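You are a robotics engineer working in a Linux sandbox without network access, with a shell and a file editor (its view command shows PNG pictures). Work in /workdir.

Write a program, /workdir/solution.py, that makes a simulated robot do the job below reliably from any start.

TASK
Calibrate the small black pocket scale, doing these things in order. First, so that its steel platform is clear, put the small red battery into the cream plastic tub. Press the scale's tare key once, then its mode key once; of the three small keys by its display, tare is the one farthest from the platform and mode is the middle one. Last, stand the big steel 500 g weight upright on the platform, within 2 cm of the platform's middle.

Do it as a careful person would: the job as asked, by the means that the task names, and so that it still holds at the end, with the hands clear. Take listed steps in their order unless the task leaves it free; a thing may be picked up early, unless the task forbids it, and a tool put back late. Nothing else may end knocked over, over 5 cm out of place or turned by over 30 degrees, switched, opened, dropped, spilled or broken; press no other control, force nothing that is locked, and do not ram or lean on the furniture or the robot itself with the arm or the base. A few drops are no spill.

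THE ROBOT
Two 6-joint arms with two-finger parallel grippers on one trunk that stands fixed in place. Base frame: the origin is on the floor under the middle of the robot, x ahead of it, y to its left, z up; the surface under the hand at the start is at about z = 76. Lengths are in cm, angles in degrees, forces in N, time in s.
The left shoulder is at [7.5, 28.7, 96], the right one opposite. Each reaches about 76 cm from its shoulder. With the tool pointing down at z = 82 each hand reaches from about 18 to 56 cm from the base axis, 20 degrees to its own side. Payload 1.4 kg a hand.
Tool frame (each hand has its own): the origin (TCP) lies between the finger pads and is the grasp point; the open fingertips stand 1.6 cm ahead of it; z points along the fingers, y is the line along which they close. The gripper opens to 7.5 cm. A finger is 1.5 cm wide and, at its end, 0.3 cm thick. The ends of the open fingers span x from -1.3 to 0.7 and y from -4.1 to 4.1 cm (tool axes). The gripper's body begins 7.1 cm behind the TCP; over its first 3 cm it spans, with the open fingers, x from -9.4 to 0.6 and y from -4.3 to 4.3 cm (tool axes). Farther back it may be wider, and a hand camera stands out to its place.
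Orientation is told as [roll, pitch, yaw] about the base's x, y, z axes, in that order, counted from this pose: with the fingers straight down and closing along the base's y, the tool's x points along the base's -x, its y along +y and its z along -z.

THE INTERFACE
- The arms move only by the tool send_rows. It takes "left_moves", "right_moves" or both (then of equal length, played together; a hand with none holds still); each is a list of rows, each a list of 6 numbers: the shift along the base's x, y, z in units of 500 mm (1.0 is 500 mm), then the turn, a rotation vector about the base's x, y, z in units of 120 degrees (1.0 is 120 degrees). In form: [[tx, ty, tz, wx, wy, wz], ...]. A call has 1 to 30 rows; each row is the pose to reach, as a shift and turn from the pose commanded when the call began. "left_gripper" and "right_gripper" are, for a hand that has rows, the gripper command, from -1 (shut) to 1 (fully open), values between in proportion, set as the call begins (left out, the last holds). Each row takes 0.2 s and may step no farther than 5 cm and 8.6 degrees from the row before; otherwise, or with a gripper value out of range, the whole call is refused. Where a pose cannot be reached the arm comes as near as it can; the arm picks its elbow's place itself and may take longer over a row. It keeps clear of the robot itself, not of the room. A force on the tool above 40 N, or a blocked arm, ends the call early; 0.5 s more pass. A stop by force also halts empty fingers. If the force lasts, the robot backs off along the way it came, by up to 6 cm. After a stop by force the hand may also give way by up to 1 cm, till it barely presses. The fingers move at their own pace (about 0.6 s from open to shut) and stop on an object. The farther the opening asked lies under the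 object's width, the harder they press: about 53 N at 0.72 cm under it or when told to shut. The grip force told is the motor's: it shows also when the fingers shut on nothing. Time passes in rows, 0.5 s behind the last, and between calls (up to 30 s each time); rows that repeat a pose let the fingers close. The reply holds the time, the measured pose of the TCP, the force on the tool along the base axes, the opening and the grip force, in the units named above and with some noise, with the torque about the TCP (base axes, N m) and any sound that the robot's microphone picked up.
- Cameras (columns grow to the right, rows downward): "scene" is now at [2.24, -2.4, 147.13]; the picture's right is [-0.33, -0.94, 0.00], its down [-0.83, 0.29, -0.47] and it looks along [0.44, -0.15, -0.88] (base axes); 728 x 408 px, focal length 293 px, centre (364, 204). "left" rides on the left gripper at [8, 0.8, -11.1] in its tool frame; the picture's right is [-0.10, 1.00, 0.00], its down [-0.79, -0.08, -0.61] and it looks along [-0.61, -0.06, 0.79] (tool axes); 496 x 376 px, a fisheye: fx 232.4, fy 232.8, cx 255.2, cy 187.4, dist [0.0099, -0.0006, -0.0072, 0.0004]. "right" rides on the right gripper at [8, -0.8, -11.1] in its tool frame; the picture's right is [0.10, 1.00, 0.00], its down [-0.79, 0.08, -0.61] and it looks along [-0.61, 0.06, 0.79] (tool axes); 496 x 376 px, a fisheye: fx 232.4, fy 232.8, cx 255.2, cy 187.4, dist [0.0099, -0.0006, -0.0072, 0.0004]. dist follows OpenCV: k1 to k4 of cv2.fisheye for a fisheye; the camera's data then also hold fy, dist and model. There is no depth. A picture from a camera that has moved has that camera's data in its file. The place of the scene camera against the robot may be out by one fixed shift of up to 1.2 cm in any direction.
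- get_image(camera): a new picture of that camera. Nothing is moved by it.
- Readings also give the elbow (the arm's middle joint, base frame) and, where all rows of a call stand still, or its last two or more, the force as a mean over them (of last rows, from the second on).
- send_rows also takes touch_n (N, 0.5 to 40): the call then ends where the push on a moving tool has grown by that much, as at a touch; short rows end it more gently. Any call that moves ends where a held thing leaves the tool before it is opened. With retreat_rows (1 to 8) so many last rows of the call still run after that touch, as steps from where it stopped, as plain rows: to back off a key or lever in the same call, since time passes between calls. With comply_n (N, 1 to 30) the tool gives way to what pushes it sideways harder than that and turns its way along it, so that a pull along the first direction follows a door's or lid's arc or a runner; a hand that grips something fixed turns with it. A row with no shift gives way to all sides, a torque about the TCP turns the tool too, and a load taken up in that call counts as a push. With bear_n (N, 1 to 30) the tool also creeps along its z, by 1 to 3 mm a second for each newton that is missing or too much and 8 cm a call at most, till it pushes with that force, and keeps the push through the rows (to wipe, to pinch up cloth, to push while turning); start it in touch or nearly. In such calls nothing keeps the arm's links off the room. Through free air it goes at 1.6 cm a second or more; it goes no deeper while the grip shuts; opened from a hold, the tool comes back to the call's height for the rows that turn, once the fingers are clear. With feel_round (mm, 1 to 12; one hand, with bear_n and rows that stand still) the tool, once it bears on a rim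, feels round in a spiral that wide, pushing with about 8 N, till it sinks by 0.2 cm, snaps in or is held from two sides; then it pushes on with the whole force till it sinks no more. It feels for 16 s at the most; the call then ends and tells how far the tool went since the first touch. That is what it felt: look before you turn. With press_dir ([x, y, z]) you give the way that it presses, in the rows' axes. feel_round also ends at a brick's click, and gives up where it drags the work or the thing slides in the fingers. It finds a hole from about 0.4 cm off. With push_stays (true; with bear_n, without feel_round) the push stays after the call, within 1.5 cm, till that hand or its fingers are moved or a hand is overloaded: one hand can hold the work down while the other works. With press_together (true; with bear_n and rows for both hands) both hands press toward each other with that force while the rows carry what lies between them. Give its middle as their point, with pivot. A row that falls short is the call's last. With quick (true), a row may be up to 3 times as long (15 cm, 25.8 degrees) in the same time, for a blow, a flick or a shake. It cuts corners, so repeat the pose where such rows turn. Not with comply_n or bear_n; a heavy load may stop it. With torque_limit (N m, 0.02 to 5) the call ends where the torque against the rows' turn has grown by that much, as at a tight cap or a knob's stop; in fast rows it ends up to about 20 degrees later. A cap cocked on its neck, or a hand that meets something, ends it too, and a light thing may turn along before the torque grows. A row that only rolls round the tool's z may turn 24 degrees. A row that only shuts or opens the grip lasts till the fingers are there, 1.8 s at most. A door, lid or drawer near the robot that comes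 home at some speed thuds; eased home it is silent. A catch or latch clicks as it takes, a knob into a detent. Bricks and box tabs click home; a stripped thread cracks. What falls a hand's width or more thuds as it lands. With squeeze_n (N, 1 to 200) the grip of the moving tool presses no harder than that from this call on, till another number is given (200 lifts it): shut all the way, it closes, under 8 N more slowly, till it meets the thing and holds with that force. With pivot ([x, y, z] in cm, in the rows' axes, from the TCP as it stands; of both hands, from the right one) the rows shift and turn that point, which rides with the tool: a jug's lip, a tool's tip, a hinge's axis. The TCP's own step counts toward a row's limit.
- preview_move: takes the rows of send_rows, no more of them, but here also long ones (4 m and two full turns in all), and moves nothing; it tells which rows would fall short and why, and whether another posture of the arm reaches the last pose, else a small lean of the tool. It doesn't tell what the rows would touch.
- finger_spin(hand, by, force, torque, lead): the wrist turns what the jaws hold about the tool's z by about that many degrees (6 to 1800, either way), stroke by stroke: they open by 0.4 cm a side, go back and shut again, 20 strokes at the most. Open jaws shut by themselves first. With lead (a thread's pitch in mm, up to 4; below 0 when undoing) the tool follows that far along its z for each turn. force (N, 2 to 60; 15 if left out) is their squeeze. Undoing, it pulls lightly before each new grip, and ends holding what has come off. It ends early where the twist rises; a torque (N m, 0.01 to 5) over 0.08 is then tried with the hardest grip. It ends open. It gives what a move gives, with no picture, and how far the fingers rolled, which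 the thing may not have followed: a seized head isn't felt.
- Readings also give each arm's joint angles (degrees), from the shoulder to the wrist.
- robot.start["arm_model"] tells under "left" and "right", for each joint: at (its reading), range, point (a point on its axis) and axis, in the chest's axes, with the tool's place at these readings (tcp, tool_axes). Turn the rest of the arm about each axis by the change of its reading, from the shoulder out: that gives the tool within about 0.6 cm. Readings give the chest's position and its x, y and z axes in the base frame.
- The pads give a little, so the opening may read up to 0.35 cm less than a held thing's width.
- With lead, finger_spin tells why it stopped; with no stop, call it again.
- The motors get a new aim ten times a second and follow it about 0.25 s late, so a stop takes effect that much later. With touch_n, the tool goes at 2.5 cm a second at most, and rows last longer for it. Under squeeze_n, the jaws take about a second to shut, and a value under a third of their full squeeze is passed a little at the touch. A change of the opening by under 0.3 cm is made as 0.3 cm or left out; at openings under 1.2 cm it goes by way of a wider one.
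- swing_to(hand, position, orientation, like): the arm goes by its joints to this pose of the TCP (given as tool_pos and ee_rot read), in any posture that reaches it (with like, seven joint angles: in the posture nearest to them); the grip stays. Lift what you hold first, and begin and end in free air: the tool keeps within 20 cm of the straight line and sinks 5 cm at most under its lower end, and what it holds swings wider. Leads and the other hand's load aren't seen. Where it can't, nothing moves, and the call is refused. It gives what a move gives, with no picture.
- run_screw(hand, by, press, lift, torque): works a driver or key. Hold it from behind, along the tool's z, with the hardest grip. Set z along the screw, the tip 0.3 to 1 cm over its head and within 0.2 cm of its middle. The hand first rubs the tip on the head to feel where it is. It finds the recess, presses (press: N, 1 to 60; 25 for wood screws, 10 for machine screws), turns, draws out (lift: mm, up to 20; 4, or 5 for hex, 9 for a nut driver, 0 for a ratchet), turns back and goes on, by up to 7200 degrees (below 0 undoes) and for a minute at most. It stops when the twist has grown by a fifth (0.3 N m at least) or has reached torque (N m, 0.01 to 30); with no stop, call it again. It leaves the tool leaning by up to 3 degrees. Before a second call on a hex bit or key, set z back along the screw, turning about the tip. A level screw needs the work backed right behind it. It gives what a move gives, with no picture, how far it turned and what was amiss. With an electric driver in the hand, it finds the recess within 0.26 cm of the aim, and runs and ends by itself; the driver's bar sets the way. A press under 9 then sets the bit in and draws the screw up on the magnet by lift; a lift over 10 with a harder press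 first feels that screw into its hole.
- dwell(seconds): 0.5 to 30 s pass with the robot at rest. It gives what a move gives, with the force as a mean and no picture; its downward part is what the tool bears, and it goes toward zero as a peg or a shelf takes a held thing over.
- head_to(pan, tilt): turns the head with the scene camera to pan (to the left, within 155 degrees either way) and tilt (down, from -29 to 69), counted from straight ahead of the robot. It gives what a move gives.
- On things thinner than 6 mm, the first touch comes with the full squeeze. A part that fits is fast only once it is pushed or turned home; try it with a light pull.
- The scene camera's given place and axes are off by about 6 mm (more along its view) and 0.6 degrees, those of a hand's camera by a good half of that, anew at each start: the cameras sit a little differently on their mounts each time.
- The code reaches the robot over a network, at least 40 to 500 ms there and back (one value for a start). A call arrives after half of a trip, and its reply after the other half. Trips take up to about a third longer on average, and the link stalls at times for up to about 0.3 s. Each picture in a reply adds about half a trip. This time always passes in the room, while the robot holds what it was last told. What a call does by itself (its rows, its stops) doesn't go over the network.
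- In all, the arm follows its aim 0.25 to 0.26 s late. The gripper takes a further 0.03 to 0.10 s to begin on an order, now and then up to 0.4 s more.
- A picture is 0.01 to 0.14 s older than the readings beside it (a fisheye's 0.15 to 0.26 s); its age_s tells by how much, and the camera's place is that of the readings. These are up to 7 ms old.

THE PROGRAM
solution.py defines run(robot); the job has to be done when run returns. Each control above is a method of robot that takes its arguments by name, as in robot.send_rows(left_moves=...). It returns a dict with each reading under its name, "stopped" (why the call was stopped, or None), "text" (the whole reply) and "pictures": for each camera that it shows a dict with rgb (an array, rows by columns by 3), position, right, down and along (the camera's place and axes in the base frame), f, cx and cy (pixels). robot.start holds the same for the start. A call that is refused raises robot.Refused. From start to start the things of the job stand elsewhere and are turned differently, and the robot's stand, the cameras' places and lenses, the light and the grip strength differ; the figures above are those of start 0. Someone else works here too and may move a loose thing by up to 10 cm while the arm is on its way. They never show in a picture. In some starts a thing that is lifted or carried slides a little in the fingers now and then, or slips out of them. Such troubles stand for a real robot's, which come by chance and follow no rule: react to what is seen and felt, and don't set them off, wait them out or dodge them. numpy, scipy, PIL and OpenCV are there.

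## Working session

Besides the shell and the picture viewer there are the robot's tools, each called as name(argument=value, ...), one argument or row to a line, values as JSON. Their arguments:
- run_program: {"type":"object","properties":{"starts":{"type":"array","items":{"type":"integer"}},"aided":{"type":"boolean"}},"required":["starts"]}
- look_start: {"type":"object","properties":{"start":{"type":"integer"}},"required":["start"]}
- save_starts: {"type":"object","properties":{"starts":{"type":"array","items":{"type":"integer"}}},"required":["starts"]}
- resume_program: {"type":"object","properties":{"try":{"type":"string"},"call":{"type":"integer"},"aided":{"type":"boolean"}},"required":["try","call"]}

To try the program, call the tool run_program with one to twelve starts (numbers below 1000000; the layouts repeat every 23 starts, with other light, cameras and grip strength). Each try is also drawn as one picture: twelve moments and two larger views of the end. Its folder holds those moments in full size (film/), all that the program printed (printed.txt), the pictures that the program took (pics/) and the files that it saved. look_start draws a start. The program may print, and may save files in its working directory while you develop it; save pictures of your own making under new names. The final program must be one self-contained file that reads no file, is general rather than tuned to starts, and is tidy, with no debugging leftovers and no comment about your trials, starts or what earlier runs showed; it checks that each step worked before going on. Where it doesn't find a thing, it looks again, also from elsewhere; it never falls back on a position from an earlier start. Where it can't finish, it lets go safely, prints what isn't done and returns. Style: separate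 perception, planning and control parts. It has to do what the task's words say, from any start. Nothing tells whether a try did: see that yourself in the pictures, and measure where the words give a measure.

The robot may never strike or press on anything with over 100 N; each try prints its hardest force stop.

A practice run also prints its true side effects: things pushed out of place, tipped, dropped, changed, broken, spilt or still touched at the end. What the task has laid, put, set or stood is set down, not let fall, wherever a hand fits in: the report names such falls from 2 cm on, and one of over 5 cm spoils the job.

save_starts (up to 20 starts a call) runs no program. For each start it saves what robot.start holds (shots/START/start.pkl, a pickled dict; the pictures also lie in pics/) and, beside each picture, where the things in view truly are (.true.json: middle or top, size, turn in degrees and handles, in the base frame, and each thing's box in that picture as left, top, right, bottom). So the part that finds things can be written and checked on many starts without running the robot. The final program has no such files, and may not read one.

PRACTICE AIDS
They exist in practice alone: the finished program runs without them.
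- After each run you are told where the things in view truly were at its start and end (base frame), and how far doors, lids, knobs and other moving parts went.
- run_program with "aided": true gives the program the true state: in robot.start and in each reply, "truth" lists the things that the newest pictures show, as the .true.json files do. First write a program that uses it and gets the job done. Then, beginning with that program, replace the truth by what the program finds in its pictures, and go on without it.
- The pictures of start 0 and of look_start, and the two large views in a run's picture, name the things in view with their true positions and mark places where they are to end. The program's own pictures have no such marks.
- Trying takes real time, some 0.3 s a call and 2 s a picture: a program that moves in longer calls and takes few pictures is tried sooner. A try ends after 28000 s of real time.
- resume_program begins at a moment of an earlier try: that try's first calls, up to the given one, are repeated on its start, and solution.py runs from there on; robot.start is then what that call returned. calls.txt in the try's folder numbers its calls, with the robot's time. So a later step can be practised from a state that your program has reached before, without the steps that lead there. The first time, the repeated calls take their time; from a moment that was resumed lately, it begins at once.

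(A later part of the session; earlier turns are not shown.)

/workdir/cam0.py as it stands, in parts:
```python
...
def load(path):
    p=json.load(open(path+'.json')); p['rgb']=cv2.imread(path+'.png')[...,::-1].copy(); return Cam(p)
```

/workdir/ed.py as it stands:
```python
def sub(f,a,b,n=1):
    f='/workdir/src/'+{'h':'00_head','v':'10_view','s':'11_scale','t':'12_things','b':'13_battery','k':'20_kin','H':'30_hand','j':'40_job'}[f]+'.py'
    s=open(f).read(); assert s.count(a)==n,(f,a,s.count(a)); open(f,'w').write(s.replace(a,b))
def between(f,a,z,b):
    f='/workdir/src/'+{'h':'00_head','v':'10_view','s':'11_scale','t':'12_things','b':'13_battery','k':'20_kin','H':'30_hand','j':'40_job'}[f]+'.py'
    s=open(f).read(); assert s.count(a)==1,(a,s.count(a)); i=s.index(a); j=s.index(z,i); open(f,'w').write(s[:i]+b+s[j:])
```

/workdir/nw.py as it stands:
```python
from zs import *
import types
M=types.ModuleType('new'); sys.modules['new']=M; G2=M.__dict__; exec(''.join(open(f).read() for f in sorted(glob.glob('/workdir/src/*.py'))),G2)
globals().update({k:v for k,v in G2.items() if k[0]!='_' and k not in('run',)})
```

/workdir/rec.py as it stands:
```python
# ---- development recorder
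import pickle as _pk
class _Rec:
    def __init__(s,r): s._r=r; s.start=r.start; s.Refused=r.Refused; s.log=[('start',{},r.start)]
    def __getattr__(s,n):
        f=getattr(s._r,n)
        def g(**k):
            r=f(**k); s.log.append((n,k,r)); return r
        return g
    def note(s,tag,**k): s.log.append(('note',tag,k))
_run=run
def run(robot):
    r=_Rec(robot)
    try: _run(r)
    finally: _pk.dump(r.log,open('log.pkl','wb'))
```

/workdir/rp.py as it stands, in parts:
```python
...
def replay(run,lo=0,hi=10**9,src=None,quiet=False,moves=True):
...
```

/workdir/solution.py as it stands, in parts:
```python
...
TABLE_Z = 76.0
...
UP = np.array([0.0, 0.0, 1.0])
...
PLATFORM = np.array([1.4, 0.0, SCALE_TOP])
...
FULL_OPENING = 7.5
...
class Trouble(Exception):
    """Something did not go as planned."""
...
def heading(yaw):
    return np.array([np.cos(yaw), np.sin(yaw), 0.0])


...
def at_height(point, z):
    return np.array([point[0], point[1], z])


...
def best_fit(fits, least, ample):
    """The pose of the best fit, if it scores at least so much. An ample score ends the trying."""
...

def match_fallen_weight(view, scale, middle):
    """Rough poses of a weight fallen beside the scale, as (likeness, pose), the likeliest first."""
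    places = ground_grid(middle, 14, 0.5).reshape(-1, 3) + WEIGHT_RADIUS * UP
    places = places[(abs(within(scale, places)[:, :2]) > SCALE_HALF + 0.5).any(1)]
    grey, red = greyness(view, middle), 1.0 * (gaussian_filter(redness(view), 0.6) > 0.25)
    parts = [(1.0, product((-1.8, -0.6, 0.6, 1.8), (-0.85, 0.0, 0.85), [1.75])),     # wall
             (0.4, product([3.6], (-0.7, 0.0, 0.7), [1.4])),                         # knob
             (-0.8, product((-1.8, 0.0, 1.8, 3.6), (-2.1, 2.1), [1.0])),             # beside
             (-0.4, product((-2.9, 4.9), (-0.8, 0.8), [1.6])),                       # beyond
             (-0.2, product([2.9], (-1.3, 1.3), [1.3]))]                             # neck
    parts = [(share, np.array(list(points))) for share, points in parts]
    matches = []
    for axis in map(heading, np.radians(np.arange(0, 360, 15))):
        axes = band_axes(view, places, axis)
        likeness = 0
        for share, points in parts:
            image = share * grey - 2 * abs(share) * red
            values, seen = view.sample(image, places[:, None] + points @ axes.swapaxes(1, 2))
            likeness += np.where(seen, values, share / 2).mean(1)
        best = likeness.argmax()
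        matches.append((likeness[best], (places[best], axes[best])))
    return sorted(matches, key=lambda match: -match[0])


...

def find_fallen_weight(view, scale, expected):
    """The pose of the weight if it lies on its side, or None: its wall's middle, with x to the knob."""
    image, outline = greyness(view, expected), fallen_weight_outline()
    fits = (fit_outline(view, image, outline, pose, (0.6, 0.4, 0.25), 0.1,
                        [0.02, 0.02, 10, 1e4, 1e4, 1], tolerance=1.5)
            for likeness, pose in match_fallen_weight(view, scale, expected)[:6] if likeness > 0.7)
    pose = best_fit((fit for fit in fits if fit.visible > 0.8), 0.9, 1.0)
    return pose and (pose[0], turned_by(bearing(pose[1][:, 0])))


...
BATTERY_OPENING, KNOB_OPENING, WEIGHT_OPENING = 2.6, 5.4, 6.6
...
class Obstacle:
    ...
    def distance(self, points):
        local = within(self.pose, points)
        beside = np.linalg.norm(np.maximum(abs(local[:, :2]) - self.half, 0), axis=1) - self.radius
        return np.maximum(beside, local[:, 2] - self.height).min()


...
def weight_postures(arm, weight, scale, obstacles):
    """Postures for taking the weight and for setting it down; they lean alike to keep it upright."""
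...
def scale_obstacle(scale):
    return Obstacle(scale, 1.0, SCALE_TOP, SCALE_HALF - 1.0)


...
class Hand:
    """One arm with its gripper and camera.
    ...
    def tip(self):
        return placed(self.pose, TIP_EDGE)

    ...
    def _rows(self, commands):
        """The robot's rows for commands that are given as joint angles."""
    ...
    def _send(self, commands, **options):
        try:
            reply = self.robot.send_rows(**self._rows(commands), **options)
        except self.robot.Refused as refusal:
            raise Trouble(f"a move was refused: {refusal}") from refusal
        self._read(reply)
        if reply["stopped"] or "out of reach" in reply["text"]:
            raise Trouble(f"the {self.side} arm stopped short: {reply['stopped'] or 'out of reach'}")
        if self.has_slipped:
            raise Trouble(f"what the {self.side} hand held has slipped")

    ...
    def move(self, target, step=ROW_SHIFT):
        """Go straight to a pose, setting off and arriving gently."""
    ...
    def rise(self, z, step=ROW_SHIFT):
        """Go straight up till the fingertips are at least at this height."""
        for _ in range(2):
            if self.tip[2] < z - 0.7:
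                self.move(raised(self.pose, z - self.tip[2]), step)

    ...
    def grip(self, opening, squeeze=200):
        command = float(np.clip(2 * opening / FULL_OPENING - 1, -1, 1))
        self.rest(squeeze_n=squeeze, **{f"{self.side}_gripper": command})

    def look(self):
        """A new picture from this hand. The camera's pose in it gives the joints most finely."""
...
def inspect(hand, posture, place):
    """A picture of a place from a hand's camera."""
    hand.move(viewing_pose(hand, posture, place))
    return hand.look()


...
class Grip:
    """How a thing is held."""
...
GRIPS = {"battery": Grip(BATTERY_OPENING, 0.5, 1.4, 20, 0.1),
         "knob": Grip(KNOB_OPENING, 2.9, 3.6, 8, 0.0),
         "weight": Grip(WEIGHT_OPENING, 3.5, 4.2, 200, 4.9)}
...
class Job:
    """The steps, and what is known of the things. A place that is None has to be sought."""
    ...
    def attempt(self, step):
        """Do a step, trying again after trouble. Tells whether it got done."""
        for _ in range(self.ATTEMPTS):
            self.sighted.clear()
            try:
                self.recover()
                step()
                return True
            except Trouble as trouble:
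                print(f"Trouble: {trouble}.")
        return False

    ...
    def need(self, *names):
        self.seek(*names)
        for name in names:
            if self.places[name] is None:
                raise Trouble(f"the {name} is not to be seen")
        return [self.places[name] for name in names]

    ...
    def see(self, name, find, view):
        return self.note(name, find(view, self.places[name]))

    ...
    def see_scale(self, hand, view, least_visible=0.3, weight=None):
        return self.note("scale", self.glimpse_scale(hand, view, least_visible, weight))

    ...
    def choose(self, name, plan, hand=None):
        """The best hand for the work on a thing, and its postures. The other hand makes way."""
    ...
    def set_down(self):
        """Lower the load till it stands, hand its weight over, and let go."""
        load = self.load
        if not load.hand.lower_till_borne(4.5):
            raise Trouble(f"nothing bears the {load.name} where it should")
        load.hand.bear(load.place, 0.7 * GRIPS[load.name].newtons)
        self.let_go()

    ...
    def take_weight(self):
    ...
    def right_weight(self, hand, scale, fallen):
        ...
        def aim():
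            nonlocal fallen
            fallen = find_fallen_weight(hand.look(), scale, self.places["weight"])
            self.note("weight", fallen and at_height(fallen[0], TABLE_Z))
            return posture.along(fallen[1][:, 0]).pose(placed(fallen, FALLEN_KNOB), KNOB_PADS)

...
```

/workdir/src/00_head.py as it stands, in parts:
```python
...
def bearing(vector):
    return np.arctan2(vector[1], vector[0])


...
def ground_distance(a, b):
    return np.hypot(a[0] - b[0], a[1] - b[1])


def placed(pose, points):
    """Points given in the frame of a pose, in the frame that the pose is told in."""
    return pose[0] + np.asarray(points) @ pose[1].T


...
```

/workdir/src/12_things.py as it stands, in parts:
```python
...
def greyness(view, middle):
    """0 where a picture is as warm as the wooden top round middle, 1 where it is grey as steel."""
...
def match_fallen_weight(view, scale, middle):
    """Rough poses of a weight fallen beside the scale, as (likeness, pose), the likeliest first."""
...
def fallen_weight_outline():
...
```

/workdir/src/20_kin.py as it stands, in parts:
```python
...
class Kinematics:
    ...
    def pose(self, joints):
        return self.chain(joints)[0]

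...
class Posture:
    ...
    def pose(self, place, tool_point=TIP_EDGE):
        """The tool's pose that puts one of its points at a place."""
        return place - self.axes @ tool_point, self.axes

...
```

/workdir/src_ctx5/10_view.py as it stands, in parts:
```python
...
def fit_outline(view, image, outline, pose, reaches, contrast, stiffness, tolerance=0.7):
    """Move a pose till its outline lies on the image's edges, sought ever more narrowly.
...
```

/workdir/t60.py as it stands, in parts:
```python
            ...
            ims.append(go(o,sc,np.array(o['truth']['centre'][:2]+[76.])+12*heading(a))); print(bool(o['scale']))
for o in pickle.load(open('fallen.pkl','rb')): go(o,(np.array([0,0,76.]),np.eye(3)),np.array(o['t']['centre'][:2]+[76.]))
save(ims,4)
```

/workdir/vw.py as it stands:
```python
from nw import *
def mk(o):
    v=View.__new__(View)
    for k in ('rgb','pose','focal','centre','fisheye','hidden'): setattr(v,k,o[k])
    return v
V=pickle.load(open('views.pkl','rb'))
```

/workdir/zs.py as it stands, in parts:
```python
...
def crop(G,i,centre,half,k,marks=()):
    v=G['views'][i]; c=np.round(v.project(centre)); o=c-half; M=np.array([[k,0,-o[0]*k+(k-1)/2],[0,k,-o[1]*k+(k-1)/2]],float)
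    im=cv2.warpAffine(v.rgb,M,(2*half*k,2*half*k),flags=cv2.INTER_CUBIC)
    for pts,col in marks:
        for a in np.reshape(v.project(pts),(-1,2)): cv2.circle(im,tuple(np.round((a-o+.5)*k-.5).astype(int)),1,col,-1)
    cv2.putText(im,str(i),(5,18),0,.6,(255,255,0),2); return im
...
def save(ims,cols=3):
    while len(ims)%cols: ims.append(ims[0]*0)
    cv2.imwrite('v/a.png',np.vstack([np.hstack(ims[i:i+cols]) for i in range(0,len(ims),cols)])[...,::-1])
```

run_program(
  starts=[12,18,4,59],
  aided=true,
)

```text
start 12: the program ran to its end; ended at 326 s after 126 calls; force stops 0; side effects: weight tipped; picture: runs/025_start12/film.png
truly, at the start (base frame, cm): battery middle [43.9, -2.2, 78.5], turned 62.0 degrees; spent battery tub middle [49.6, 16.2, 79.0], turned 20.0 degrees; calibration weight middle [54.0, -28.7, 79.3], turned -79.0 degrees; pocket scale platform top [49.9, -5.0, 78.1], turned -90.0 degrees; pocket scale middle [48.5, -5.0, 77.1], turned -90.0 degrees; tester slider middle [59.4, -38.7, 77.7], slid to 0.0 (shut 0.0, open 2.0); weighing dish middle [60.5, 22.5, 77.1], turned -90.0 degrees
truly, at the end (base frame, cm): battery middle [43.9, -2.2, 78.5], turned 62.0 degrees; spent battery tub middle [49.6, 16.2, 79.0], turned 20.0 degrees; calibration weight middle [53.2, -38.0, 77.9], turned 127.0 degrees; pocket scale platform top [49.9, -5.0, 78.1], turned -90.0 degrees; tester slider middle [59.4, -38.7, 77.7], slid to 0.0 (shut 0.0, open 2.0); pocket scale middle [48.5, -5.0, 77.1], turned -90.0 degrees; weighing dish middle [60.5, 22.5, 77.1], turned -90.0 degrees; battery tester middle [61.6, -42.0, 77.0], turned -90.0 degrees
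truly, parts that move: tester slider slides from 0 (shut) to 20 (open) mm: 0 at the start, 0 to 0 on the way, 0 at the end; right work table drawer slides from 0 (shut) to 661 (open) mm: 0 at the start, 0 to 0 on the way, 0 at the end; tare key slides from 0 (shut) to 1 (open) mm: -0 at the start, -0 to -0 on the way, -0 at the end; mode key slides from 0 (shut) to 1 (open) mm: -0 at the start, -0 to -0 on the way, -0 at the end; power key slides from 0 (shut) to 1 (open) mm: -0 at the start, -0 to -0 on the way, -0 at the end; case hook turns from 0 (shut) to 70 (open) degrees: 0 at the start, 0 to 0 on the way, 0 at the end; weight case lid turns from 0 (shut) to 92 (open) degrees: -0 at the start, -0 to -0 on the way, -0 at the end; left work table drawer slides from 0 (shut) to 661 (open) mm: 0 at the start, 0 to 0 on the way, 0 at the end
pushed -88.0 [90]
Trouble: the weight is lost from sight.
Trouble: the weight is lost from sight.
Trouble: the weight is lost from sight.
Trouble: the weight is lost from sight.
Trouble: the weight is lost from sight.
Trouble: the weight is lost from sight.
Trouble: the weight is lost from sight.
Trouble: the weight is lost from sight.
False

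start 18: the program ran to its end; ended at 121 s after 72 calls; force stops 0; side effects: none; picture: runs/025_start18/film.png
truly, at the start (base frame, cm): battery middle [41.5, 2.7, 78.6], turned -17.0 degrees; spent battery tub middle [37.8, 10.4, 79.0], turned 172.0 degrees; calibration weight middle [45.0, -21.0, 79.3], turned 13.0 degrees; pocket scale platform top [44.9, 0.0, 78.1], turned -90.0 degrees; pocket scale middle [43.5, 0.0, 77.1], turned -90.0 degrees; weighing dish middle [55.5, 27.5, 77.1], turned -90.0 degrees; tester slider middle [54.4, -33.7, 77.7], slid to 0.0 (shut 0.0, open 2.0); battery tester middle [56.6, -37.0, 77.0], turned -90.0 degrees
truly, at the end (base frame, cm): battery middle [41.5, 2.7, 78.6], turned -17.0 degrees; spent battery tub middle [37.8, 10.4, 79.0], turned 172.0 degrees; calibration weight middle [49.4, -24.4, 79.3], turned 6.0 degrees; pocket scale platform top [44.9, 0.0, 78.1], turned -90.0 degrees; tester slider middle [54.4, -33.7, 77.7], slid to 0.0 (shut 0.0, open 2.0); weighing dish middle [55.5, 27.5, 77.1], turned -90.0 degrees; battery tester middle [56.6, -37.0, 77.0], turned -90.0 degrees; pocket scale middle [43.5, 0.0, 77.1], turned -90.0 degrees; wash bowl middle [40.0, -65.5, 78.8], turned -90.0 degrees; teaspoon middle [60.0, 47.0, 76.7], turned -82.0 degrees
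truly, parts that move: tester slider slides from 0 (shut) to 20 (open) mm: 0 at the start, 0 to 0 on the way, 0 at the end; left work table drawer slides from 0 (shut) to 661 (open) mm: 0 at the start, 0 to 0 on the way, 0 at the end; right work table drawer slides from 0 (shut) to 661 (open) mm: 0 at the start, 0 to 0 on the way, 0 at the end; tare key slides from 0 (shut) to 1 (open) mm: -0 at the start, -0 to -0 on the way, -0 at the end; mode key slides from 0 (shut) to 1 (open) mm: -0 at the start, -0 to -0 on the way, -0 at the end; power key slides from 0 (shut) to 1 (open) mm: -0 at the start, -0 to -0 on the way, -0 at the end; case hook turns from 0 (shut) to 70 (open) degrees: 0 at the start, 0 to 0 on the way, 0 at the end; weight case lid turns from 0 (shut) to 92 (open) degrees: -0 at the start, -0 to -0 on the way, -0 at the end
pushed -47.0 [0]
True

start 4: the program ran to its end; ended at 163 s after 231 calls; force stops 1, the hardest at 48 N; side effects: none; picture: runs/025_start4/film.png
truly, at the start (base frame, cm): battery middle [31.9, -25.9, 78.6], turned -61.0 degrees; spent battery tub middle [42.1, -9.3, 79.0], turned -25.0 degrees; calibration weight middle [24.0, -44.0, 79.3], turned 144.0 degrees; pocket scale platform top [35.3, -28.2, 78.1], turned -135.0 degrees; pocket scale middle [34.3, -27.2, 77.1], turned -135.0 degrees; tester slider middle [18.2, -58.8, 77.7], slid to 0.0 (shut 0.0, open 2.0); woven mat middle [50.2, -46.0, 76.1], its own corners [[54.8, -18.0, 76.1], [22.3, -50.6, 76.1], [45.6, -73.9, 76.1], [78.1, -41.4, 76.1]], 100% lying open; battery tester middle [17.4, -62.6, 77.0], turned -135.0 degrees
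truly, at the end (base frame, cm): battery middle [31.9, -25.9, 78.6], turned -61.0 degrees; spent battery tub middle [42.1, -9.3, 79.0], turned -25.0 degrees; calibration weight middle [23.2, -44.0, 79.3], turned 142.0 degrees; pocket scale platform top [35.3, -28.2, 78.1], turned -135.0 degrees; pocket scale middle [34.3, -27.2, 77.1], turned -135.0 degrees; tester slider middle [18.2, -58.8, 77.7], slid to 0.0 (shut 0.0, open 2.0); woven mat middle [50.2, -46.0, 76.1], its own corners [[54.8, -18.0, 76.1], [22.3, -50.6, 76.1], [45.6, -73.9, 76.1], [78.1, -41.4, 76.1]], 100% lying open; battery tester middle [17.4, -62.6, 77.0], turned -135.0 degrees
truly, parts that move: tester slider slides from 0 (shut) to 20 (open) mm: 0 at the start, 0 to 0 on the way, 0 at the end; left work table drawer slides from 0 (shut) to 661 (open) mm: 0 at the start, 0 to 0 on the way, 0 at the end; tare key slides from 0 (shut) to 1 (open) mm: -0 at the start, -0 to -0 on the way, -0 at the end; mode key slides from 0 (shut) to 1 (open) mm: -0 at the start, -0 to -0 on the way, -0 at the end; power key slides from 0 (shut) to 1 (open) mm: -0 at the start, -0 to -0 on the way, -0 at the end; right work table drawer slides from 0 (shut) to 661 (open) mm: 0 at the start, 0 to 0 on the way, 0 at the end; case hook turns from 0 (shut) to 70 (open) degrees: 0 at the start, 0 to 0 on the way, 0 at the end; weight case lid turns from 0 (shut) to 92 (open) degrees: -0 at the start, -0 to -0 on the way, -0 at the end
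the right arm stopped short: stopped in row 5 (right hand): the force on the tool passed its limit at 48 N (the readings are from after the stop); the commanded pose is now the measured one
pushed 73.0 [0]
True

start 59: the program crashed; ended at 72 s after 38 calls; force stops 1, the hardest at 40 N; side effects: mat is still touched; picture: runs/025_start59/film.png
truly, at the start (base frame, cm): battery middle [47.4, 1.8, 78.6], turned 158.0 degrees; spent battery tub middle [43.1, 19.0, 79.0], turned -146.0 degrees; calibration weight middle [48.3, -9.6, 79.3], turned 36.0 degrees; pocket scale platform top [44.9, 0.0, 78.1], turned -90.0 degrees; pocket scale middle [43.5, 0.0, 77.1], turned -90.0 degrees; tester slider middle [54.4, -33.7, 77.7], slid to 0.0 (shut 0.0, open 2.0); weighing dish middle [55.5, 27.5, 77.1], turned -90.0 degrees; battery tester middle [56.6, -37.0, 77.0], turned -90.0 degrees
truly, at the end (base frame, cm): battery middle [47.4, 1.8, 78.6], turned 158.0 degrees; spent battery tub middle [43.1, 19.0, 79.0], turned -146.0 degrees; calibration weight middle [54.1, -7.0, 79.3], turned 44.0 degrees; pocket scale platform top [44.9, 0.0, 78.1], turned -90.0 degrees; woven mat middle [68.3, -2.0, 76.2], its own corners [[51.4, 20.4, 76.1], [51.7, -23.7, 76.1], [84.6, -25.0, 76.1], [84.4, 21.0, 76.1]], 97% lying open; pocket scale middle [43.5, 0.0, 77.1], turned -90.0 degrees; tester slider middle [54.4, -33.7, 77.7], slid to 0.0 (shut 0.0, open 2.0); scale cover middle [78.4, 11.6, 76.6], turned -6.0 degrees; right work table drawer middle [59.2, -33.3, 66.2], slid to 0.0 (shut 0.0, open 66.1); battery tester middle [56.6, -37.0, 77.0], turned -90.0 degrees; weighing dish middle [55.5, 27.5, 77.1], turned -90.0 degrees; small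 weighing dish middle [65.0, 27.5, 76.8], turned -90.0 degrees; case hook middle [70.1, -42.5, 79.0], turned to 0.0 degrees (shut 0.0, open 70.0); polishing cloth middle [94.9, -6.3, 76.1], its own corners [[88.2, -0.6, 76.1], [89.5, -12.4, 76.2], [101.3, -11.8, 76.2], [100.0, 0.0, 76.1]], 100% lying open; battery middle [63.0, -46.2, 76.9], turned 0.0 degrees; coin tray middle [93.0, 10.0, 76.6], turned -87.0 degrees
truly, parts that move: tester slider slides from 0 (shut) to 20 (open) mm: 0 at the start, 0 to 0 on the way, 0 at the end; right work table drawer slides from 0 (shut) to 661 (open) mm: 0 at the start, 0 to 0 on the way, 0 at the end; tare key slides from 0 (shut) to 1 (open) mm: -0 at the start, -0 to -0 on the way, -0 at the end; mode key slides from 0 (shut) to 1 (open) mm: -0 at the start, -0 to -0 on the way, -0 at the end; power key slides from 0 (shut) to 1 (open) mm: -0 at the start, -0 to -0 on the way, -0 at the end; case hook turns from 0 (shut) to 70 (open) degrees: 0 at the start, 0 to 0 on the way, 0 at the end; tester needle turns from -44 (shut) to 46 (open) degrees: -44 at the start, -44 to -44 on the way, -44 at the end
Traceback (most recent call last):
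  File "solution.py", line 1731, in run
    try: _run(r)
         ~~~~^^^
  File "solution.py", line 1712, in run
    hand.grip(6.6); hand.rise(TABLE_Z + 10)
    ~~~~~~~~~^^^^^
  File "solution.py", line 1142, in grip
    self.rest(squeeze_n=squeeze, **{f"{self.side}_gripper": command})
    ~~~~~~~~~^^^^^^^^^^^^^^^^^^^^^^^^^^^^^^^^^^^^^^^^^^^^^^^^^^^^^^^^
  File "solution.py", line 1138, in rest
    self._send([self.joints] * 5, **options)
    ~~~~~~~~~~^^^^^^^^^^^^^^^^^^^^^^^^^^^^^^
  File "solution.py", line 1042, in _send
    raise Trouble(f"the {self.side} arm stopped short: {reply['stopped'] or 'out of reach'}")
<run_path>.Trouble: the right arm stopped short: stopped in row 2 (right hand): the force on the tool passed its limit at 40 N (the readings are from after the stop); the commanded pose is now the measured one
```

```bash
cd /workdir; cat > t59.py <<'E'
from vw import *
run=sys.argv[1]; lo,hi=map(int,sys.argv[2:4])
G=replay(run,quiet=True); L=G['R'].log
F=pickle.load(open('fallen.pkl','rb')); F=[f for f in F if f['run']!=run]
ims=[]
for i,v in G['views'].items():
    t=[t for t in L[i][2].get('truth',[]) if t['name']=='calibration weight']
    if t and t[0].get('tilt',0)>80 and lo<=i<hi and ground_distance(v.tool[0],t[0]['centre'])<12:
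        t=t[0]; F.append(dict(run=run,i=i,t=t,**{k:getattr(v,k) for k in ('rgb','pose','focal','centre','fisheye','hidden')}))
        w=np.array(t['centre'][:2]+[76.]); g=greyness(v,w); m=match_fallen_weight(v,(np.array([0,0,76.]),np.eye(3)),w)[:6]
        fits=[fit_outline(v,g,fallen_weight_outline(),p,(0.6,0.4,0.25),0.1,[0.02,0.02,10,1e4,1e4,1],tolerance=1.5) for l,p in m]
        print(i,' '.join('%.2f/%.2f/%d'%(l,f.score,np.degrees(bearing(f.pose[1][:,0]))) for (l,p),f in zip(m,fits)))
        b=max(fits,key=lambda f:f.score)
        im=crop({'views':{i:v}},i,b.pose[0],60,3,[(placed(b.pose,fallen_weight_outline().points),(255,0,0))])
        v.rgb=np.dstack([g*255]*3).astype(np.uint8)
        ims.append(np.vstack([im,crop({'views':{i:v}},i,b.pose[0],60,3,[(placed(b.pose,fallen_weight_outline().points),(255,0,0))])]))
save(ims[:3],3); pickle.dump(F,open('fallen.pkl','wb'))
E
python t59.py 025_start12 38 60
```

```text
45 1.01/0.97/-140 0.91/0.87/40 0.88/0.00/-120 0.85/0.37/66 0.84/0.29/74 0.83/0.50/-86
48 1.02/0.97/-141 0.98/0.61/36 0.97/0.68/40 0.95/0.97/-141 0.80/0.55/2 0.78/0.53/6
50 0.97/0.61/39 0.93/0.61/39 0.92/0.79/-143 0.82/0.58/1 0.81/0.84/-143 0.77/0.47/-85
56 0.90/0.92/-140 0.81/0.71/41 0.77/0.95/-140 0.77/0.71/42 0.76/0.61/-141 0.69/0.85/-86
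59 1.01/0.87/-139 1.00/0.71/41 0.91/0.84/-139 0.90/0.63/37 0.79/0.55/6 0.77/0.55/3
```

View /workdir/v/a.png

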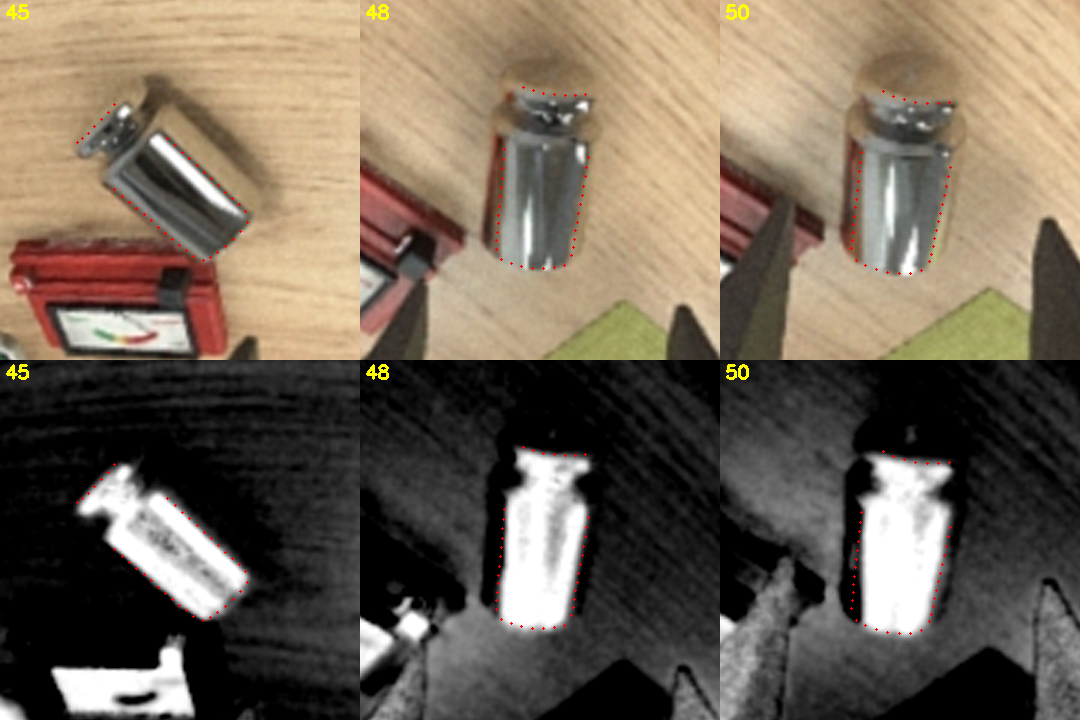

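```bash
cd /workdir; cat > /tmp/e.py <<'E'
from ed import *
sub('t','def match_fallen_weight(view, scale, middle):','def match_fallen_weight(view, scale, middle, yaws):')
sub('t','map(heading, np.radians(np.arange(0, 360, 15)))','map(heading, yaws)')
between('t','def find_fallen_weight','    return pose and (pose[0], turned','''def find_fallen_weight(view, scale, expected, axis=None):
    """The pose of the weight if it lies on its side, or None: its wall's middle, with x to the knob.

    Once it is known along which axis it lies, a poorer fit will do.
    """
    yaws, least = np.radians(np.arange(0, 360, 15)), 0.9
    if axis is not None:
        yaws, least = bearing(axis) + np.radians([-10, 0, 10]), 0.65
    image, outline = greyness(view, expected), fallen_weight_outline()
    fits = (fit_outline(view, image, outline, pose, (0.6, 0.4, 0.25), 0.1,
                        [0.02, 0.02, 10, 1e4, 1e4, 1], tolerance=1.5)
            for likeness, pose in match_fallen_weight(view, scale, expected, yaws)[:6] if likeness > 0.65)
    pose = best_fit((fit for fit in fits if fit.visible > 0.7), least, 1.0)
''')
sub('j','find_fallen_weight(hand.look(), scale, self.places["weight"])','find_fallen_weight(hand.look(), scale, self.places["weight"], fallen[1][:, 0])')
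E
python /tmp/e.py
sed -i 's/np.eye(3)),w)\[:6\]/np.eye(3)),w,np.radians(np.arange(0,360,15)))[:6]/' t59.py
cat > knock.py <<'E'
# ---- dev: knock the weight over, then take it and set it down again
def run(robot):
    job = Job(robot); scale, w = job.need("scale", "weight")
    hand, posture, placing = job.choose("weight", lambda arm: weight_postures(arm, w, scale, []))
    scale = job.see_scale(hand, inspect(hand, placing, placed(scale, PLATFORM)))
    rng = np.random.default_rng(int(abs(robot.start["right_tool_pos"][0] * 1000 + robot.start["left_tool_pos"][1] * 100)))
    for _ in range(4):
        hand.grip(FULL_OPENING)
        w = job.see("weight", find_weight_on_table, inspect(hand, posture, job.places["weight"] + 3 * UP))
        while True:
            d = heading(rng.uniform(0, 2 * np.pi))
            if min(scale_obstacle(scale).distance(np.array([w + k * d])) for k in (4, 8)) > 2.5 and np.hypot(*(w + 8 * d)[:2]) < 62: break
        hand.grip(0.0)
        hand.move(posture.pose(w - 4.5 * d + 10 * UP)); hand.move(posture.pose(w - 4.5 * d + 4.6 * UP), step=1)
        hand.move(posture.pose(w + 2.2 * d + 7.0 * UP), step=1.6)
        hand.rise(TABLE_Z + 10); hand.look()
        t = [t for t in robot.log[-1][2].get('truth', []) if t['name'] == 'calibration weight'][0]
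        job.places["weight"] = at_height(t['centre'], TABLE_Z)
        if t['tilt'] > 45: break
    print("pushed", np.degrees(bearing(d)).round(), t['tilt'], t['centre'])
    job.places["weight"] = w; job.lifted.add("weight")
    def step():
        job.take_weight(); job.set_down()
    print(job.attempt(step)); job.attempt(job.finish)
E
cat src/*.py knock.py rec.py > solution.py
```

```text
(no output)
```

run_program(
  starts=[12,18,4,59],
  aided=true,
)

```text
start 12: the program ran to its end; ended at 147 s after 68 calls; force stops 0; side effects: none; picture: runs/026_start12/film.png
truly, at the start (base frame, cm): battery middle [43.9, -2.2, 78.5], turned 62.0 degrees; spent battery tub middle [49.6, 16.2, 79.0], turned 20.0 degrees; calibration weight middle [54.0, -28.7, 79.3], turned -79.0 degrees; pocket scale platform top [49.9, -5.0, 78.1], turned -90.0 degrees; pocket scale middle [48.5, -5.0, 77.1], turned -90.0 degrees; tester slider middle [59.4, -38.7, 77.7], slid to 0.0 (shut 0.0, open 2.0); weighing dish middle [60.5, 22.5, 77.1], turned -90.0 degrees
truly, at the end (base frame, cm): battery middle [43.9, -2.2, 78.5], turned 62.0 degrees; spent battery tub middle [49.6, 16.2, 79.0], turned 20.0 degrees; calibration weight middle [53.7, -29.4, 79.3], turned -73.0 degrees; pocket scale platform top [49.9, -5.0, 78.1], turned -90.0 degrees; tester slider middle [59.4, -38.7, 77.7], slid to 0.0 (shut 0.0, open 2.0); pocket scale middle [48.5, -5.0, 77.1], turned -90.0 degrees; weighing dish middle [60.5, 22.5, 77.1], turned -90.0 degrees; battery tester middle [61.6, -42.0, 77.0], turned -90.0 degrees
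truly, parts that move: tester slider slides from 0 (shut) to 20 (open) mm: 0 at the start, 0 to 0 on the way, 0 at the end; right work table drawer slides from 0 (shut) to 661 (open) mm: 0 at the start, 0 to 0 on the way, 0 at the end; left work table drawer slides from 0 (shut) to 661 (open) mm: 0 at the start, 0 to 0 on the way, 0 at the end; tare key slides from 0 (shut) to 1 (open) mm: -0 at the start, -0 to -0 on the way, -0 at the end; mode key slides from 0 (shut) to 1 (open) mm: -0 at the start, -0 to -0 on the way, -0 at the end; power key slides from 0 (shut) to 1 (open) mm: -0 at the start, -0 to -0 on the way, -0 at the end; case hook turns from 0 (shut) to 70 (open) degrees: 0 at the start, 0 to 0 on the way, 0 at the end; weight case lid turns from 0 (shut) to 92 (open) degrees: -0 at the start, -0 to -0 on the way, -0 at the end
pushed 85.0 90 [54.6, -23.9, 77.9]
True

start 18: the program ran to its end; ended at 199 s after 112 calls; force stops 0; side effects: none; picture: runs/026_start18/film.png
truly, at the start (base frame, cm): battery middle [41.5, 2.7, 78.6], turned -17.0 degrees; spent battery tub middle [37.8, 10.4, 79.0], turned 172.0 degrees; calibration weight middle [45.0, -21.0, 79.3], turned 13.0 degrees; pocket scale platform top [44.9, 0.0, 78.1], turned -90.0 degrees; pocket scale middle [43.5, 0.0, 77.1], turned -90.0 degrees; weighing dish middle [55.5, 27.5, 77.1], turned -90.0 degrees; tester slider middle [54.4, -33.7, 77.7], slid to 0.0 (shut 0.0, open 2.0); battery tester middle [56.6, -37.0, 77.0], turned -90.0 degrees
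truly, at the end (base frame, cm): battery middle [41.5, 2.7, 78.6], turned -17.0 degrees; spent battery tub middle [37.8, 10.4, 79.0], turned 172.0 degrees; calibration weight middle [43.6, -20.7, 79.3], turned 18.0 degrees; pocket scale platform top [44.9, 0.0, 78.1], turned -90.0 degrees; tester slider middle [54.4, -33.7, 77.7], slid to 0.0 (shut 0.0, open 2.0); weighing dish middle [55.5, 27.5, 77.1], turned -90.0 degrees; battery tester middle [56.6, -37.0, 77.0], turned -90.0 degrees; pocket scale middle [43.5, 0.0, 77.1], turned -90.0 degrees; wash bowl middle [40.0, -65.5, 78.8], turned -90.0 degrees; teaspoon middle [60.0, 47.0, 76.7], turned -82.0 degrees
truly, parts that move: tester slider slides from 0 (shut) to 20 (open) mm: 0 at the start, 0 to 0 on the way, 0 at the end; right work table drawer slides from 0 (shut) to 661 (open) mm: 0 at the start, 0 to 0 on the way, 0 at the end; left work table drawer slides from 0 (shut) to 661 (open) mm: 0 at the start, 0 to 0 on the way, 0 at the end; tare key slides from 0 (shut) to 1 (open) mm: -0 at the start, -0 to -0 on the way, -0 at the end; mode key slides from 0 (shut) to 1 (open) mm: -0 at the start, -0 to -0 on the way, -0 at the end; power key slides from 0 (shut) to 1 (open) mm: -0 at the start, -0 to -0 on the way, -0 at the end; case hook turns from 0 (shut) to 70 (open) degrees: 0 at the start, 0 to 0 on the way, 0 at the end; weight case lid turns from 0 (shut) to 92 (open) degrees: -0 at the start, -0 to -0 on the way, -0 at the end
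pushed -47.0 90 [48.2, -24.7, 77.9]
Trouble: the right arm stopped short: stopped in row 7 (right hand): the held thing left the tool; the commanded pose is now the measured one.
Trouble: the right arm stopped short: stopped in row 5 (right hand): the held thing left the tool; the commanded pose is now the measured one.
True

start 4: the program ran to its end; ended at 153 s after 173 calls; force stops 0; side effects: none; picture: runs/026_start4/film.png
truly, at the start (base frame, cm): battery middle [31.9, -25.9, 78.6], turned -61.0 degrees; spent battery tub middle [42.1, -9.3, 79.0], turned -25.0 degrees; calibration weight middle [24.0, -44.0, 79.3], turned 144.0 degrees; pocket scale platform top [35.3, -28.2, 78.1], turned -135.0 degrees; pocket scale middle [34.3, -27.2, 77.1], turned -135.0 degrees; tester slider middle [18.2, -58.8, 77.7], slid to 0.0 (shut 0.0, open 2.0); woven mat middle [50.2, -46.0, 76.1], its own corners [[54.8, -18.0, 76.1], [22.3, -50.6, 76.1], [45.6, -73.9, 76.1], [78.1, -41.4, 76.1]], 100% lying open; battery tester middle [17.4, -62.6, 77.0], turned -135.0 degrees
truly, at the end (base frame, cm): battery middle [31.9, -25.9, 78.6], turned -61.0 degrees; spent battery tub middle [42.1, -9.3, 79.0], turned -25.0 degrees; calibration weight middle [25.1, -44.1, 79.3], turned 139.0 degrees; pocket scale platform top [35.3, -28.2, 78.1], turned -135.0 degrees; pocket scale middle [34.3, -27.2, 77.1], turned -135.0 degrees; tester slider middle [18.2, -58.8, 77.7], slid to 0.0 (shut 0.0, open 2.0); woven mat middle [50.2, -46.0, 76.1], its own corners [[54.8, -18.0, 76.1], [22.3, -50.6, 76.1], [45.6, -73.9, 76.1], [78.1, -41.4, 76.1]], 100% lying open; battery tester middle [17.4, -62.6, 77.0], turned -135.0 degrees
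truly, parts that move: tester slider slides from 0 (shut) to 20 (open) mm: 0 at the start, 0 to 0 on the way, 0 at the end; left work table drawer slides from 0 (shut) to 661 (open) mm: 0 at the start, 0 to 0 on the way, 0 at the end; tare key slides from 0 (shut) to 1 (open) mm: -0 at the start, -0 to -0 on the way, -0 at the end; mode key slides from 0 (shut) to 1 (open) mm: -0 at the start, -0 to -0 on the way, -0 at the end; power key slides from 0 (shut) to 1 (open) mm: -0 at the start, -0 to -0 on the way, -0 at the end; right work table drawer slides from 0 (shut) to 661 (open) mm: 0 at the start, 0 to 0 on the way, 0 at the end; case hook turns from 0 (shut) to 70 (open) degrees: 0 at the start, 0 to 0 on the way, 0 at the end; weight case lid turns from 0 (shut) to 92 (open) degrees: -0 at the start, -0 to -0 on the way, -0 at the end
pushed -80.0 0 [25.2, -44.1, 79.3]
True

start 59: the program ran to its end; ended at 143 s after 74 calls; force stops 0; side effects: none; picture: runs/026_start59/film.png
truly, at the start (base frame, cm): battery middle [47.4, 1.8, 78.6], turned 158.0 degrees; spent battery tub middle [43.1, 19.0, 79.0], turned -146.0 degrees; calibration weight middle [48.3, -9.6, 79.3], turned 36.0 degrees; pocket scale platform top [44.9, 0.0, 78.1], turned -90.0 degrees; pocket scale middle [43.5, 0.0, 77.1], turned -90.0 degrees; tester slider middle [54.4, -33.7, 77.7], slid to 0.0 (shut 0.0, open 2.0); weighing dish middle [55.5, 27.5, 77.1], turned -90.0 degrees; battery tester middle [56.6, -37.0, 77.0], turned -90.0 degrees
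truly, at the end (base frame, cm): battery middle [47.4, 1.8, 78.6], turned 158.0 degrees; spent battery tub middle [43.1, 19.0, 79.0], turned -146.0 degrees; calibration weight middle [46.3, -9.9, 79.3], turned 21.0 degrees; pocket scale platform top [44.9, 0.0, 78.1], turned -90.0 degrees; tester slider middle [54.4, -33.7, 77.7], slid to 0.0 (shut 0.0, open 2.0); battery tester middle [56.6, -37.0, 77.0], turned -90.0 degrees; weighing dish middle [55.5, 27.5, 77.1], turned -90.0 degrees; wash bowl middle [40.0, -65.5, 78.8], turned -90.0 degrees; pocket scale middle [43.5, 0.0, 77.1], turned -90.0 degrees; teaspoon middle [60.0, 47.0, 76.7], turned -82.0 degrees; battery middle [63.0, -46.2, 76.9], turned 0.0 degrees
truly, parts that move: tester slider slides from 0 (shut) to 20 (open) mm: 0 at the start, 0 to 0 on the way, 0 at the end; right work table drawer slides from 0 (shut) to 661 (open) mm: 0 at the start, 0 to 0 on the way, 0 at the end; tare key slides from 0 (shut) to 1 (open) mm: -0 at the start, -0 to -0 on the way, -0 at the end; mode key slides from 0 (shut) to 1 (open) mm: -0 at the start, -0 to -0 on the way, -0 at the end; power key slides from 0 (shut) to 1 (open) mm: -0 at the start, -0 to -0 on the way, -0 at the end; case hook turns from 0 (shut) to 70 (open) degrees: 0 at the start, 0 to 0 on the way, 0 at the end; tester needle turns from -44 (shut) to 46 (open) degrees: -44 at the start, -44 to -44 on the way, -44 at the end; left work table drawer slides from 0 (shut) to 661 (open) mm: 0 at the start, 0 to 0 on the way, 0 at the end
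pushed 21.0 90 [54.1, -5.9, 78.0]
Trouble: the fingers did not get the knob.
True
```

```bash
cd /workdir
cat > tw.py <<'E'
"""python tw.py RUN lo hi [name]: truth of a thing and the hand per call"""
import pickle,sys,glob
d=sorted(glob.glob(f'/workdir/runs/{sys.argv[1]}*'))[0]; name=sys.argv[4] if len(sys.argv)>4 else 'calibration weight'
L=[l for l in pickle.load(open(d+'/log.pkl','rb')) if l[0]!='note']
for i in range(int(sys.argv[2]),min(int(sys.argv[3]),len(L))):
    n,k,x=L[i]
    if n!='send_rows': continue
    s='left' if 'left_moves' in k else 'right'
    t=[t for t in x.get('truth',[]) if t['name']==name]
    print(i,s[0],x.get(s+'_tool_pos'),x.get(s+'_width'),x.get(s+'_grip_force'),t and (t[0]['centre'],t[0].get('tilt')),'STOP' if x['stopped'] else '',x.get('heard') or '')
E
python tw.py 026_start18 22 75; echo; python tw.py 026_start59 22 60
```

```text
22 r [41.62, 0.94, 91.1] 7.5 0.2 ([48.2, -24.7, 77.9], 90)  
24 r [41.92, -21.3, 90.02] 7.5 0.0 ([48.2, -24.7, 77.9], 90)  
26 r [45.07, -21.89, 89.39] 7.5 0.1 ([48.2, -24.7, 77.9], 90)  
27 r [45.07, -21.9, 89.39] 5.4 0.1 ([48.2, -24.7, 77.9], 90)  
29 r [49.87, -26.86, 86.54] 5.4 0.1 ([48.2, -24.7, 77.9], 90)  
31 r [50.16, -26.77, 83.57] 5.4 0.1 ([48.2, -24.7, 77.9], 90)  
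33 r [50.22, -26.74, 79.25] 5.4 0.0 ([48.2, -24.7, 77.9], 90)  
34 r [50.29, -26.74, 79.34] 3.37 6.0 ([48.3, -24.7, 77.9], 90)  
35 r [50.26, -26.74, 79.35] 3.37 6.5 ([48.2, -24.7, 77.9], 90)  
36 r [49.43, -26.37, 79.81] 3.37 6.3 ([47.5, -24.5, 78.1], 86)  
37 r [48.95, -25.28, 82.93] 0.88 0.0 ([47.3, -24.6, 77.9], 90) STOP 
38 r [48.93, -25.22, 82.91] 6.56 0.1 ([47.3, -24.6, 77.9], 90)  
39 r [48.79, -25.29, 87.3] 6.56 0.0 ([47.3, -24.6, 77.9], 90)  
42 r [48.84, -25.22, 87.32] 7.46 0.0 ([47.3, -24.6, 77.9], 90)  
43 r [41.47, 0.86, 91.16] 7.46 0.0 ([47.3, -24.6, 77.9], 90)  
45 r [44.51, -23.96, 90.53] 7.46 0.0 ([47.3, -24.6, 77.9], 90)  
47 r [44.75, -21.7, 89.26] 7.46 0.0 ([47.3, -24.6, 77.9], 90)  
48 r [44.75, -21.73, 89.24] 5.36 0.1 ([47.3, -24.6, 77.9], 90)  
50 r [49.08, -26.59, 86.58] 5.36 0.1 ([47.3, -24.6, 77.9], 90)  
52 r [49.16, -26.53, 83.42] 5.36 0.0 ([47.3, -24.6, 77.9], 90)  
54 r [49.1, -26.5, 79.33] 5.36 0.0 ([47.3, -24.6, 77.9], 90)  
55 r [49.23, -26.55, 79.37] 3.37 5.3 ([47.3, -24.5, 77.9], 90)  
56 r [49.24, -26.57, 79.38] 3.37 5.6 ([47.3, -24.5, 77.9], 90)  
57 r [48.61, -26.28, 80.2] 3.35 5.0 ([46.8, -24.5, 78.3], 84)  
58 r [48.0, -25.27, 82.05] 3.35 5.0 ([46.4, -23.8, 79.0], 67)  
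59 r [47.09, -24.14, 83.32] 3.34 5.3 ([45.8, -23.1, 79.5], 51)  
60 r [46.57, -22.59, 84.25] 1.96 0.2 ([47.2, -24.2, 77.9], 90) STOP 
61 r [46.58, -22.63, 84.27] 6.56 0.0 ([47.2, -24.2, 77.9], 90)  
62 r [46.4, -22.59, 87.26] 6.56 0.1 ([47.2, -24.2, 77.9], 90)  
65 r [46.31, -22.61, 87.23] 7.46 0.0 ([47.2, -24.2, 77.9], 90)  
66 r [41.52, 0.85, 91.3] 7.46 0.0 ([47.2, -24.2, 77.9], 90)  
68 r [43.83, -23.88, 90.51] 7.46 0.1 ([47.2, -24.2, 77.9], 90)  
70 r [44.33, -21.54, 89.2] 7.46 0.0 ([47.2, -24.2, 77.9], 90)  
71 r [44.34, -21.58, 89.19] 5.36 0.0 ([47.2, -24.2, 77.9], 90)  
73 r [48.79, -26.17, 86.49] 5.36 0.0 ([47.2, -24.2, 77.9], 90)  

22 r [50.26, -7.13, 90.91] 5.38 0.0 ([54.1, -5.9, 78.0], 90)  
24 r [55.88, -3.39, 87.75] 5.38 0.0 ([54.1, -5.9, 78.0], 90)  
26 r [56.23, -3.15, 84.96] 5.38 0.0 ([54.1, -5.9, 78.0], 90)  
28 r [56.0, -3.24, 80.59] 5.38 0.0 ([54.1, -5.9, 78.0], 90)  
29 r [56.03, -3.27, 80.6] 3.76 5.5 ([54.1, -5.9, 78.0], 90)  
30 r [56.01, -3.23, 80.6] 5.36 0.0 ([54.1, -5.9, 78.0], 90)  
31 r [56.02, -3.26, 80.6] 6.57 0.1 ([54.1, -5.9, 78.0], 90)  
32 r [55.74, -3.49, 88.15] 6.57 0.1 ([54.1, -5.9, 78.0], 90)  
33 r [55.78, -3.5, 88.17] 7.46 0.1 ([54.1, -5.9, 78.0], 90)  
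34 r [41.44, 2.23, 92.06] 7.46 0.0 ([54.1, -5.9, 78.0], 90)  
36 r [50.07, -4.67, 91.88] 7.46 0.0 ([54.1, -5.9, 78.0], 90)  
38 r [50.27, -7.01, 90.15] 7.46 0.0 ([54.1, -5.9, 78.0], 90)  
39 r [50.21, -7.01, 90.18] 5.36 0.1 ([54.1, -5.9, 78.0], 90)  
41 r [56.22, -3.75, 88.15] 5.36 0.0 ([54.1, -5.9, 78.0], 90)  
43 r [56.14, -3.45, 84.99] 5.36 0.0 ([54.1, -5.9, 78.0], 90)  
45 r [56.12, -3.12, 81.04] 5.36 0.1 ([54.1, -5.9, 78.0], 90)  
46 r [56.23, -3.14, 80.99] 3.35 10.8 ([54.1, -5.9, 78.0], 90)  
47 r [56.19, -3.07, 81.04] 3.35 10.7 ([54.1, -6.0, 78.1], 89)  
48 r [55.62, -3.48, 81.11] 3.35 10.8 ([53.5, -6.3, 78.0], 89)  
49 r [54.06, -4.4, 82.64] 3.34 9.5 ([52.0, -7.0, 78.7], 74)  
50 r [52.98, -4.96, 84.11] 3.34 10.0 ([51.2, -7.4, 79.4], 58)  
51 r [52.02, -5.6, 84.87] 3.34 9.8 ([50.6, -7.7, 79.7], 46)  
52 r [50.71, -6.31, 85.46] 3.34 9.4 ([49.9, -8.1, 79.8], 33)  
53 r [49.72, -6.85, 85.65] 3.34 9.7 ([49.3, -8.4, 79.8], 23)  
54 r [49.82, -6.69, 85.63] 3.34 9.7 ([49.4, -8.4, 79.8], 25)  
55 r [49.96, -6.78, 85.69] 6.64 0.1 ([47.0, -9.3, 79.3], 0)  
56 r [49.67, -6.82, 88.49] 6.64 0.0 ([47.0, -9.3, 79.3], 0)  
57 r [46.46, -6.88, 91.59] 6.64 0.0 ([47.0, -9.3, 79.3], 0)  
```

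```bash
cd /workdir; python - <<'E'
from ed import *
sub('j','Grip(KNOB_OPENING, 2.9, 3.6, 8, 0.0)','Grip(KNOB_OPENING, 2.9, 3.6, 9.5, 0.0)')
sub('H','''        try:
            reply = self.robot.send_rows(**self._rows(commands), **options)
        except self.robot.Refused as refusal:
            raise Trouble(f"a move was refused: {refusal}") from refusal
''','''        reply = self.robot.send_rows(**self._rows(commands), **options)
''')
sub('j','except Trouble as trouble:','except (Trouble, self.robot.Refused) as trouble:')
E
cat > drop.py <<'E'
# ---- dev: let the battery fall once on its way, then only finish the first step
def run(robot):
    job = Job(robot); state = {'n': 0}
    rng = np.random.default_rng(int(abs(robot.start["right_tool_pos"][0] * 1000 + robot.start["left_tool_pos"][1] * 100)))
    old = Hand.move
    def move(self, target, step=Hand.ROW_SHIFT):
        if job.load and job.load.hand is self and state['n'] == 0 and ground_distance(self.pose[0], target[0]) > 5:
            state['n'] = 1; s = rng.uniform(0.05, 0.75)
            old(self, (self.pose[0] + s * (target[0] - self.pose[0]), self.pose[1]), step)
            keep, self.least_opening = self.least_opening, 0
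            self.grip(2.5); self.least_opening = keep; print('dropped at', self.tip.round(1))
            self.grip(0.0, 20)
        old(self, target, step)
    Hand.move = move
    print(job.attempt(job.clear_platform)); job.attempt(job.finish)
E
cat src/*.py drop.py rec.py > solution.py
```

```text
(no output)
```

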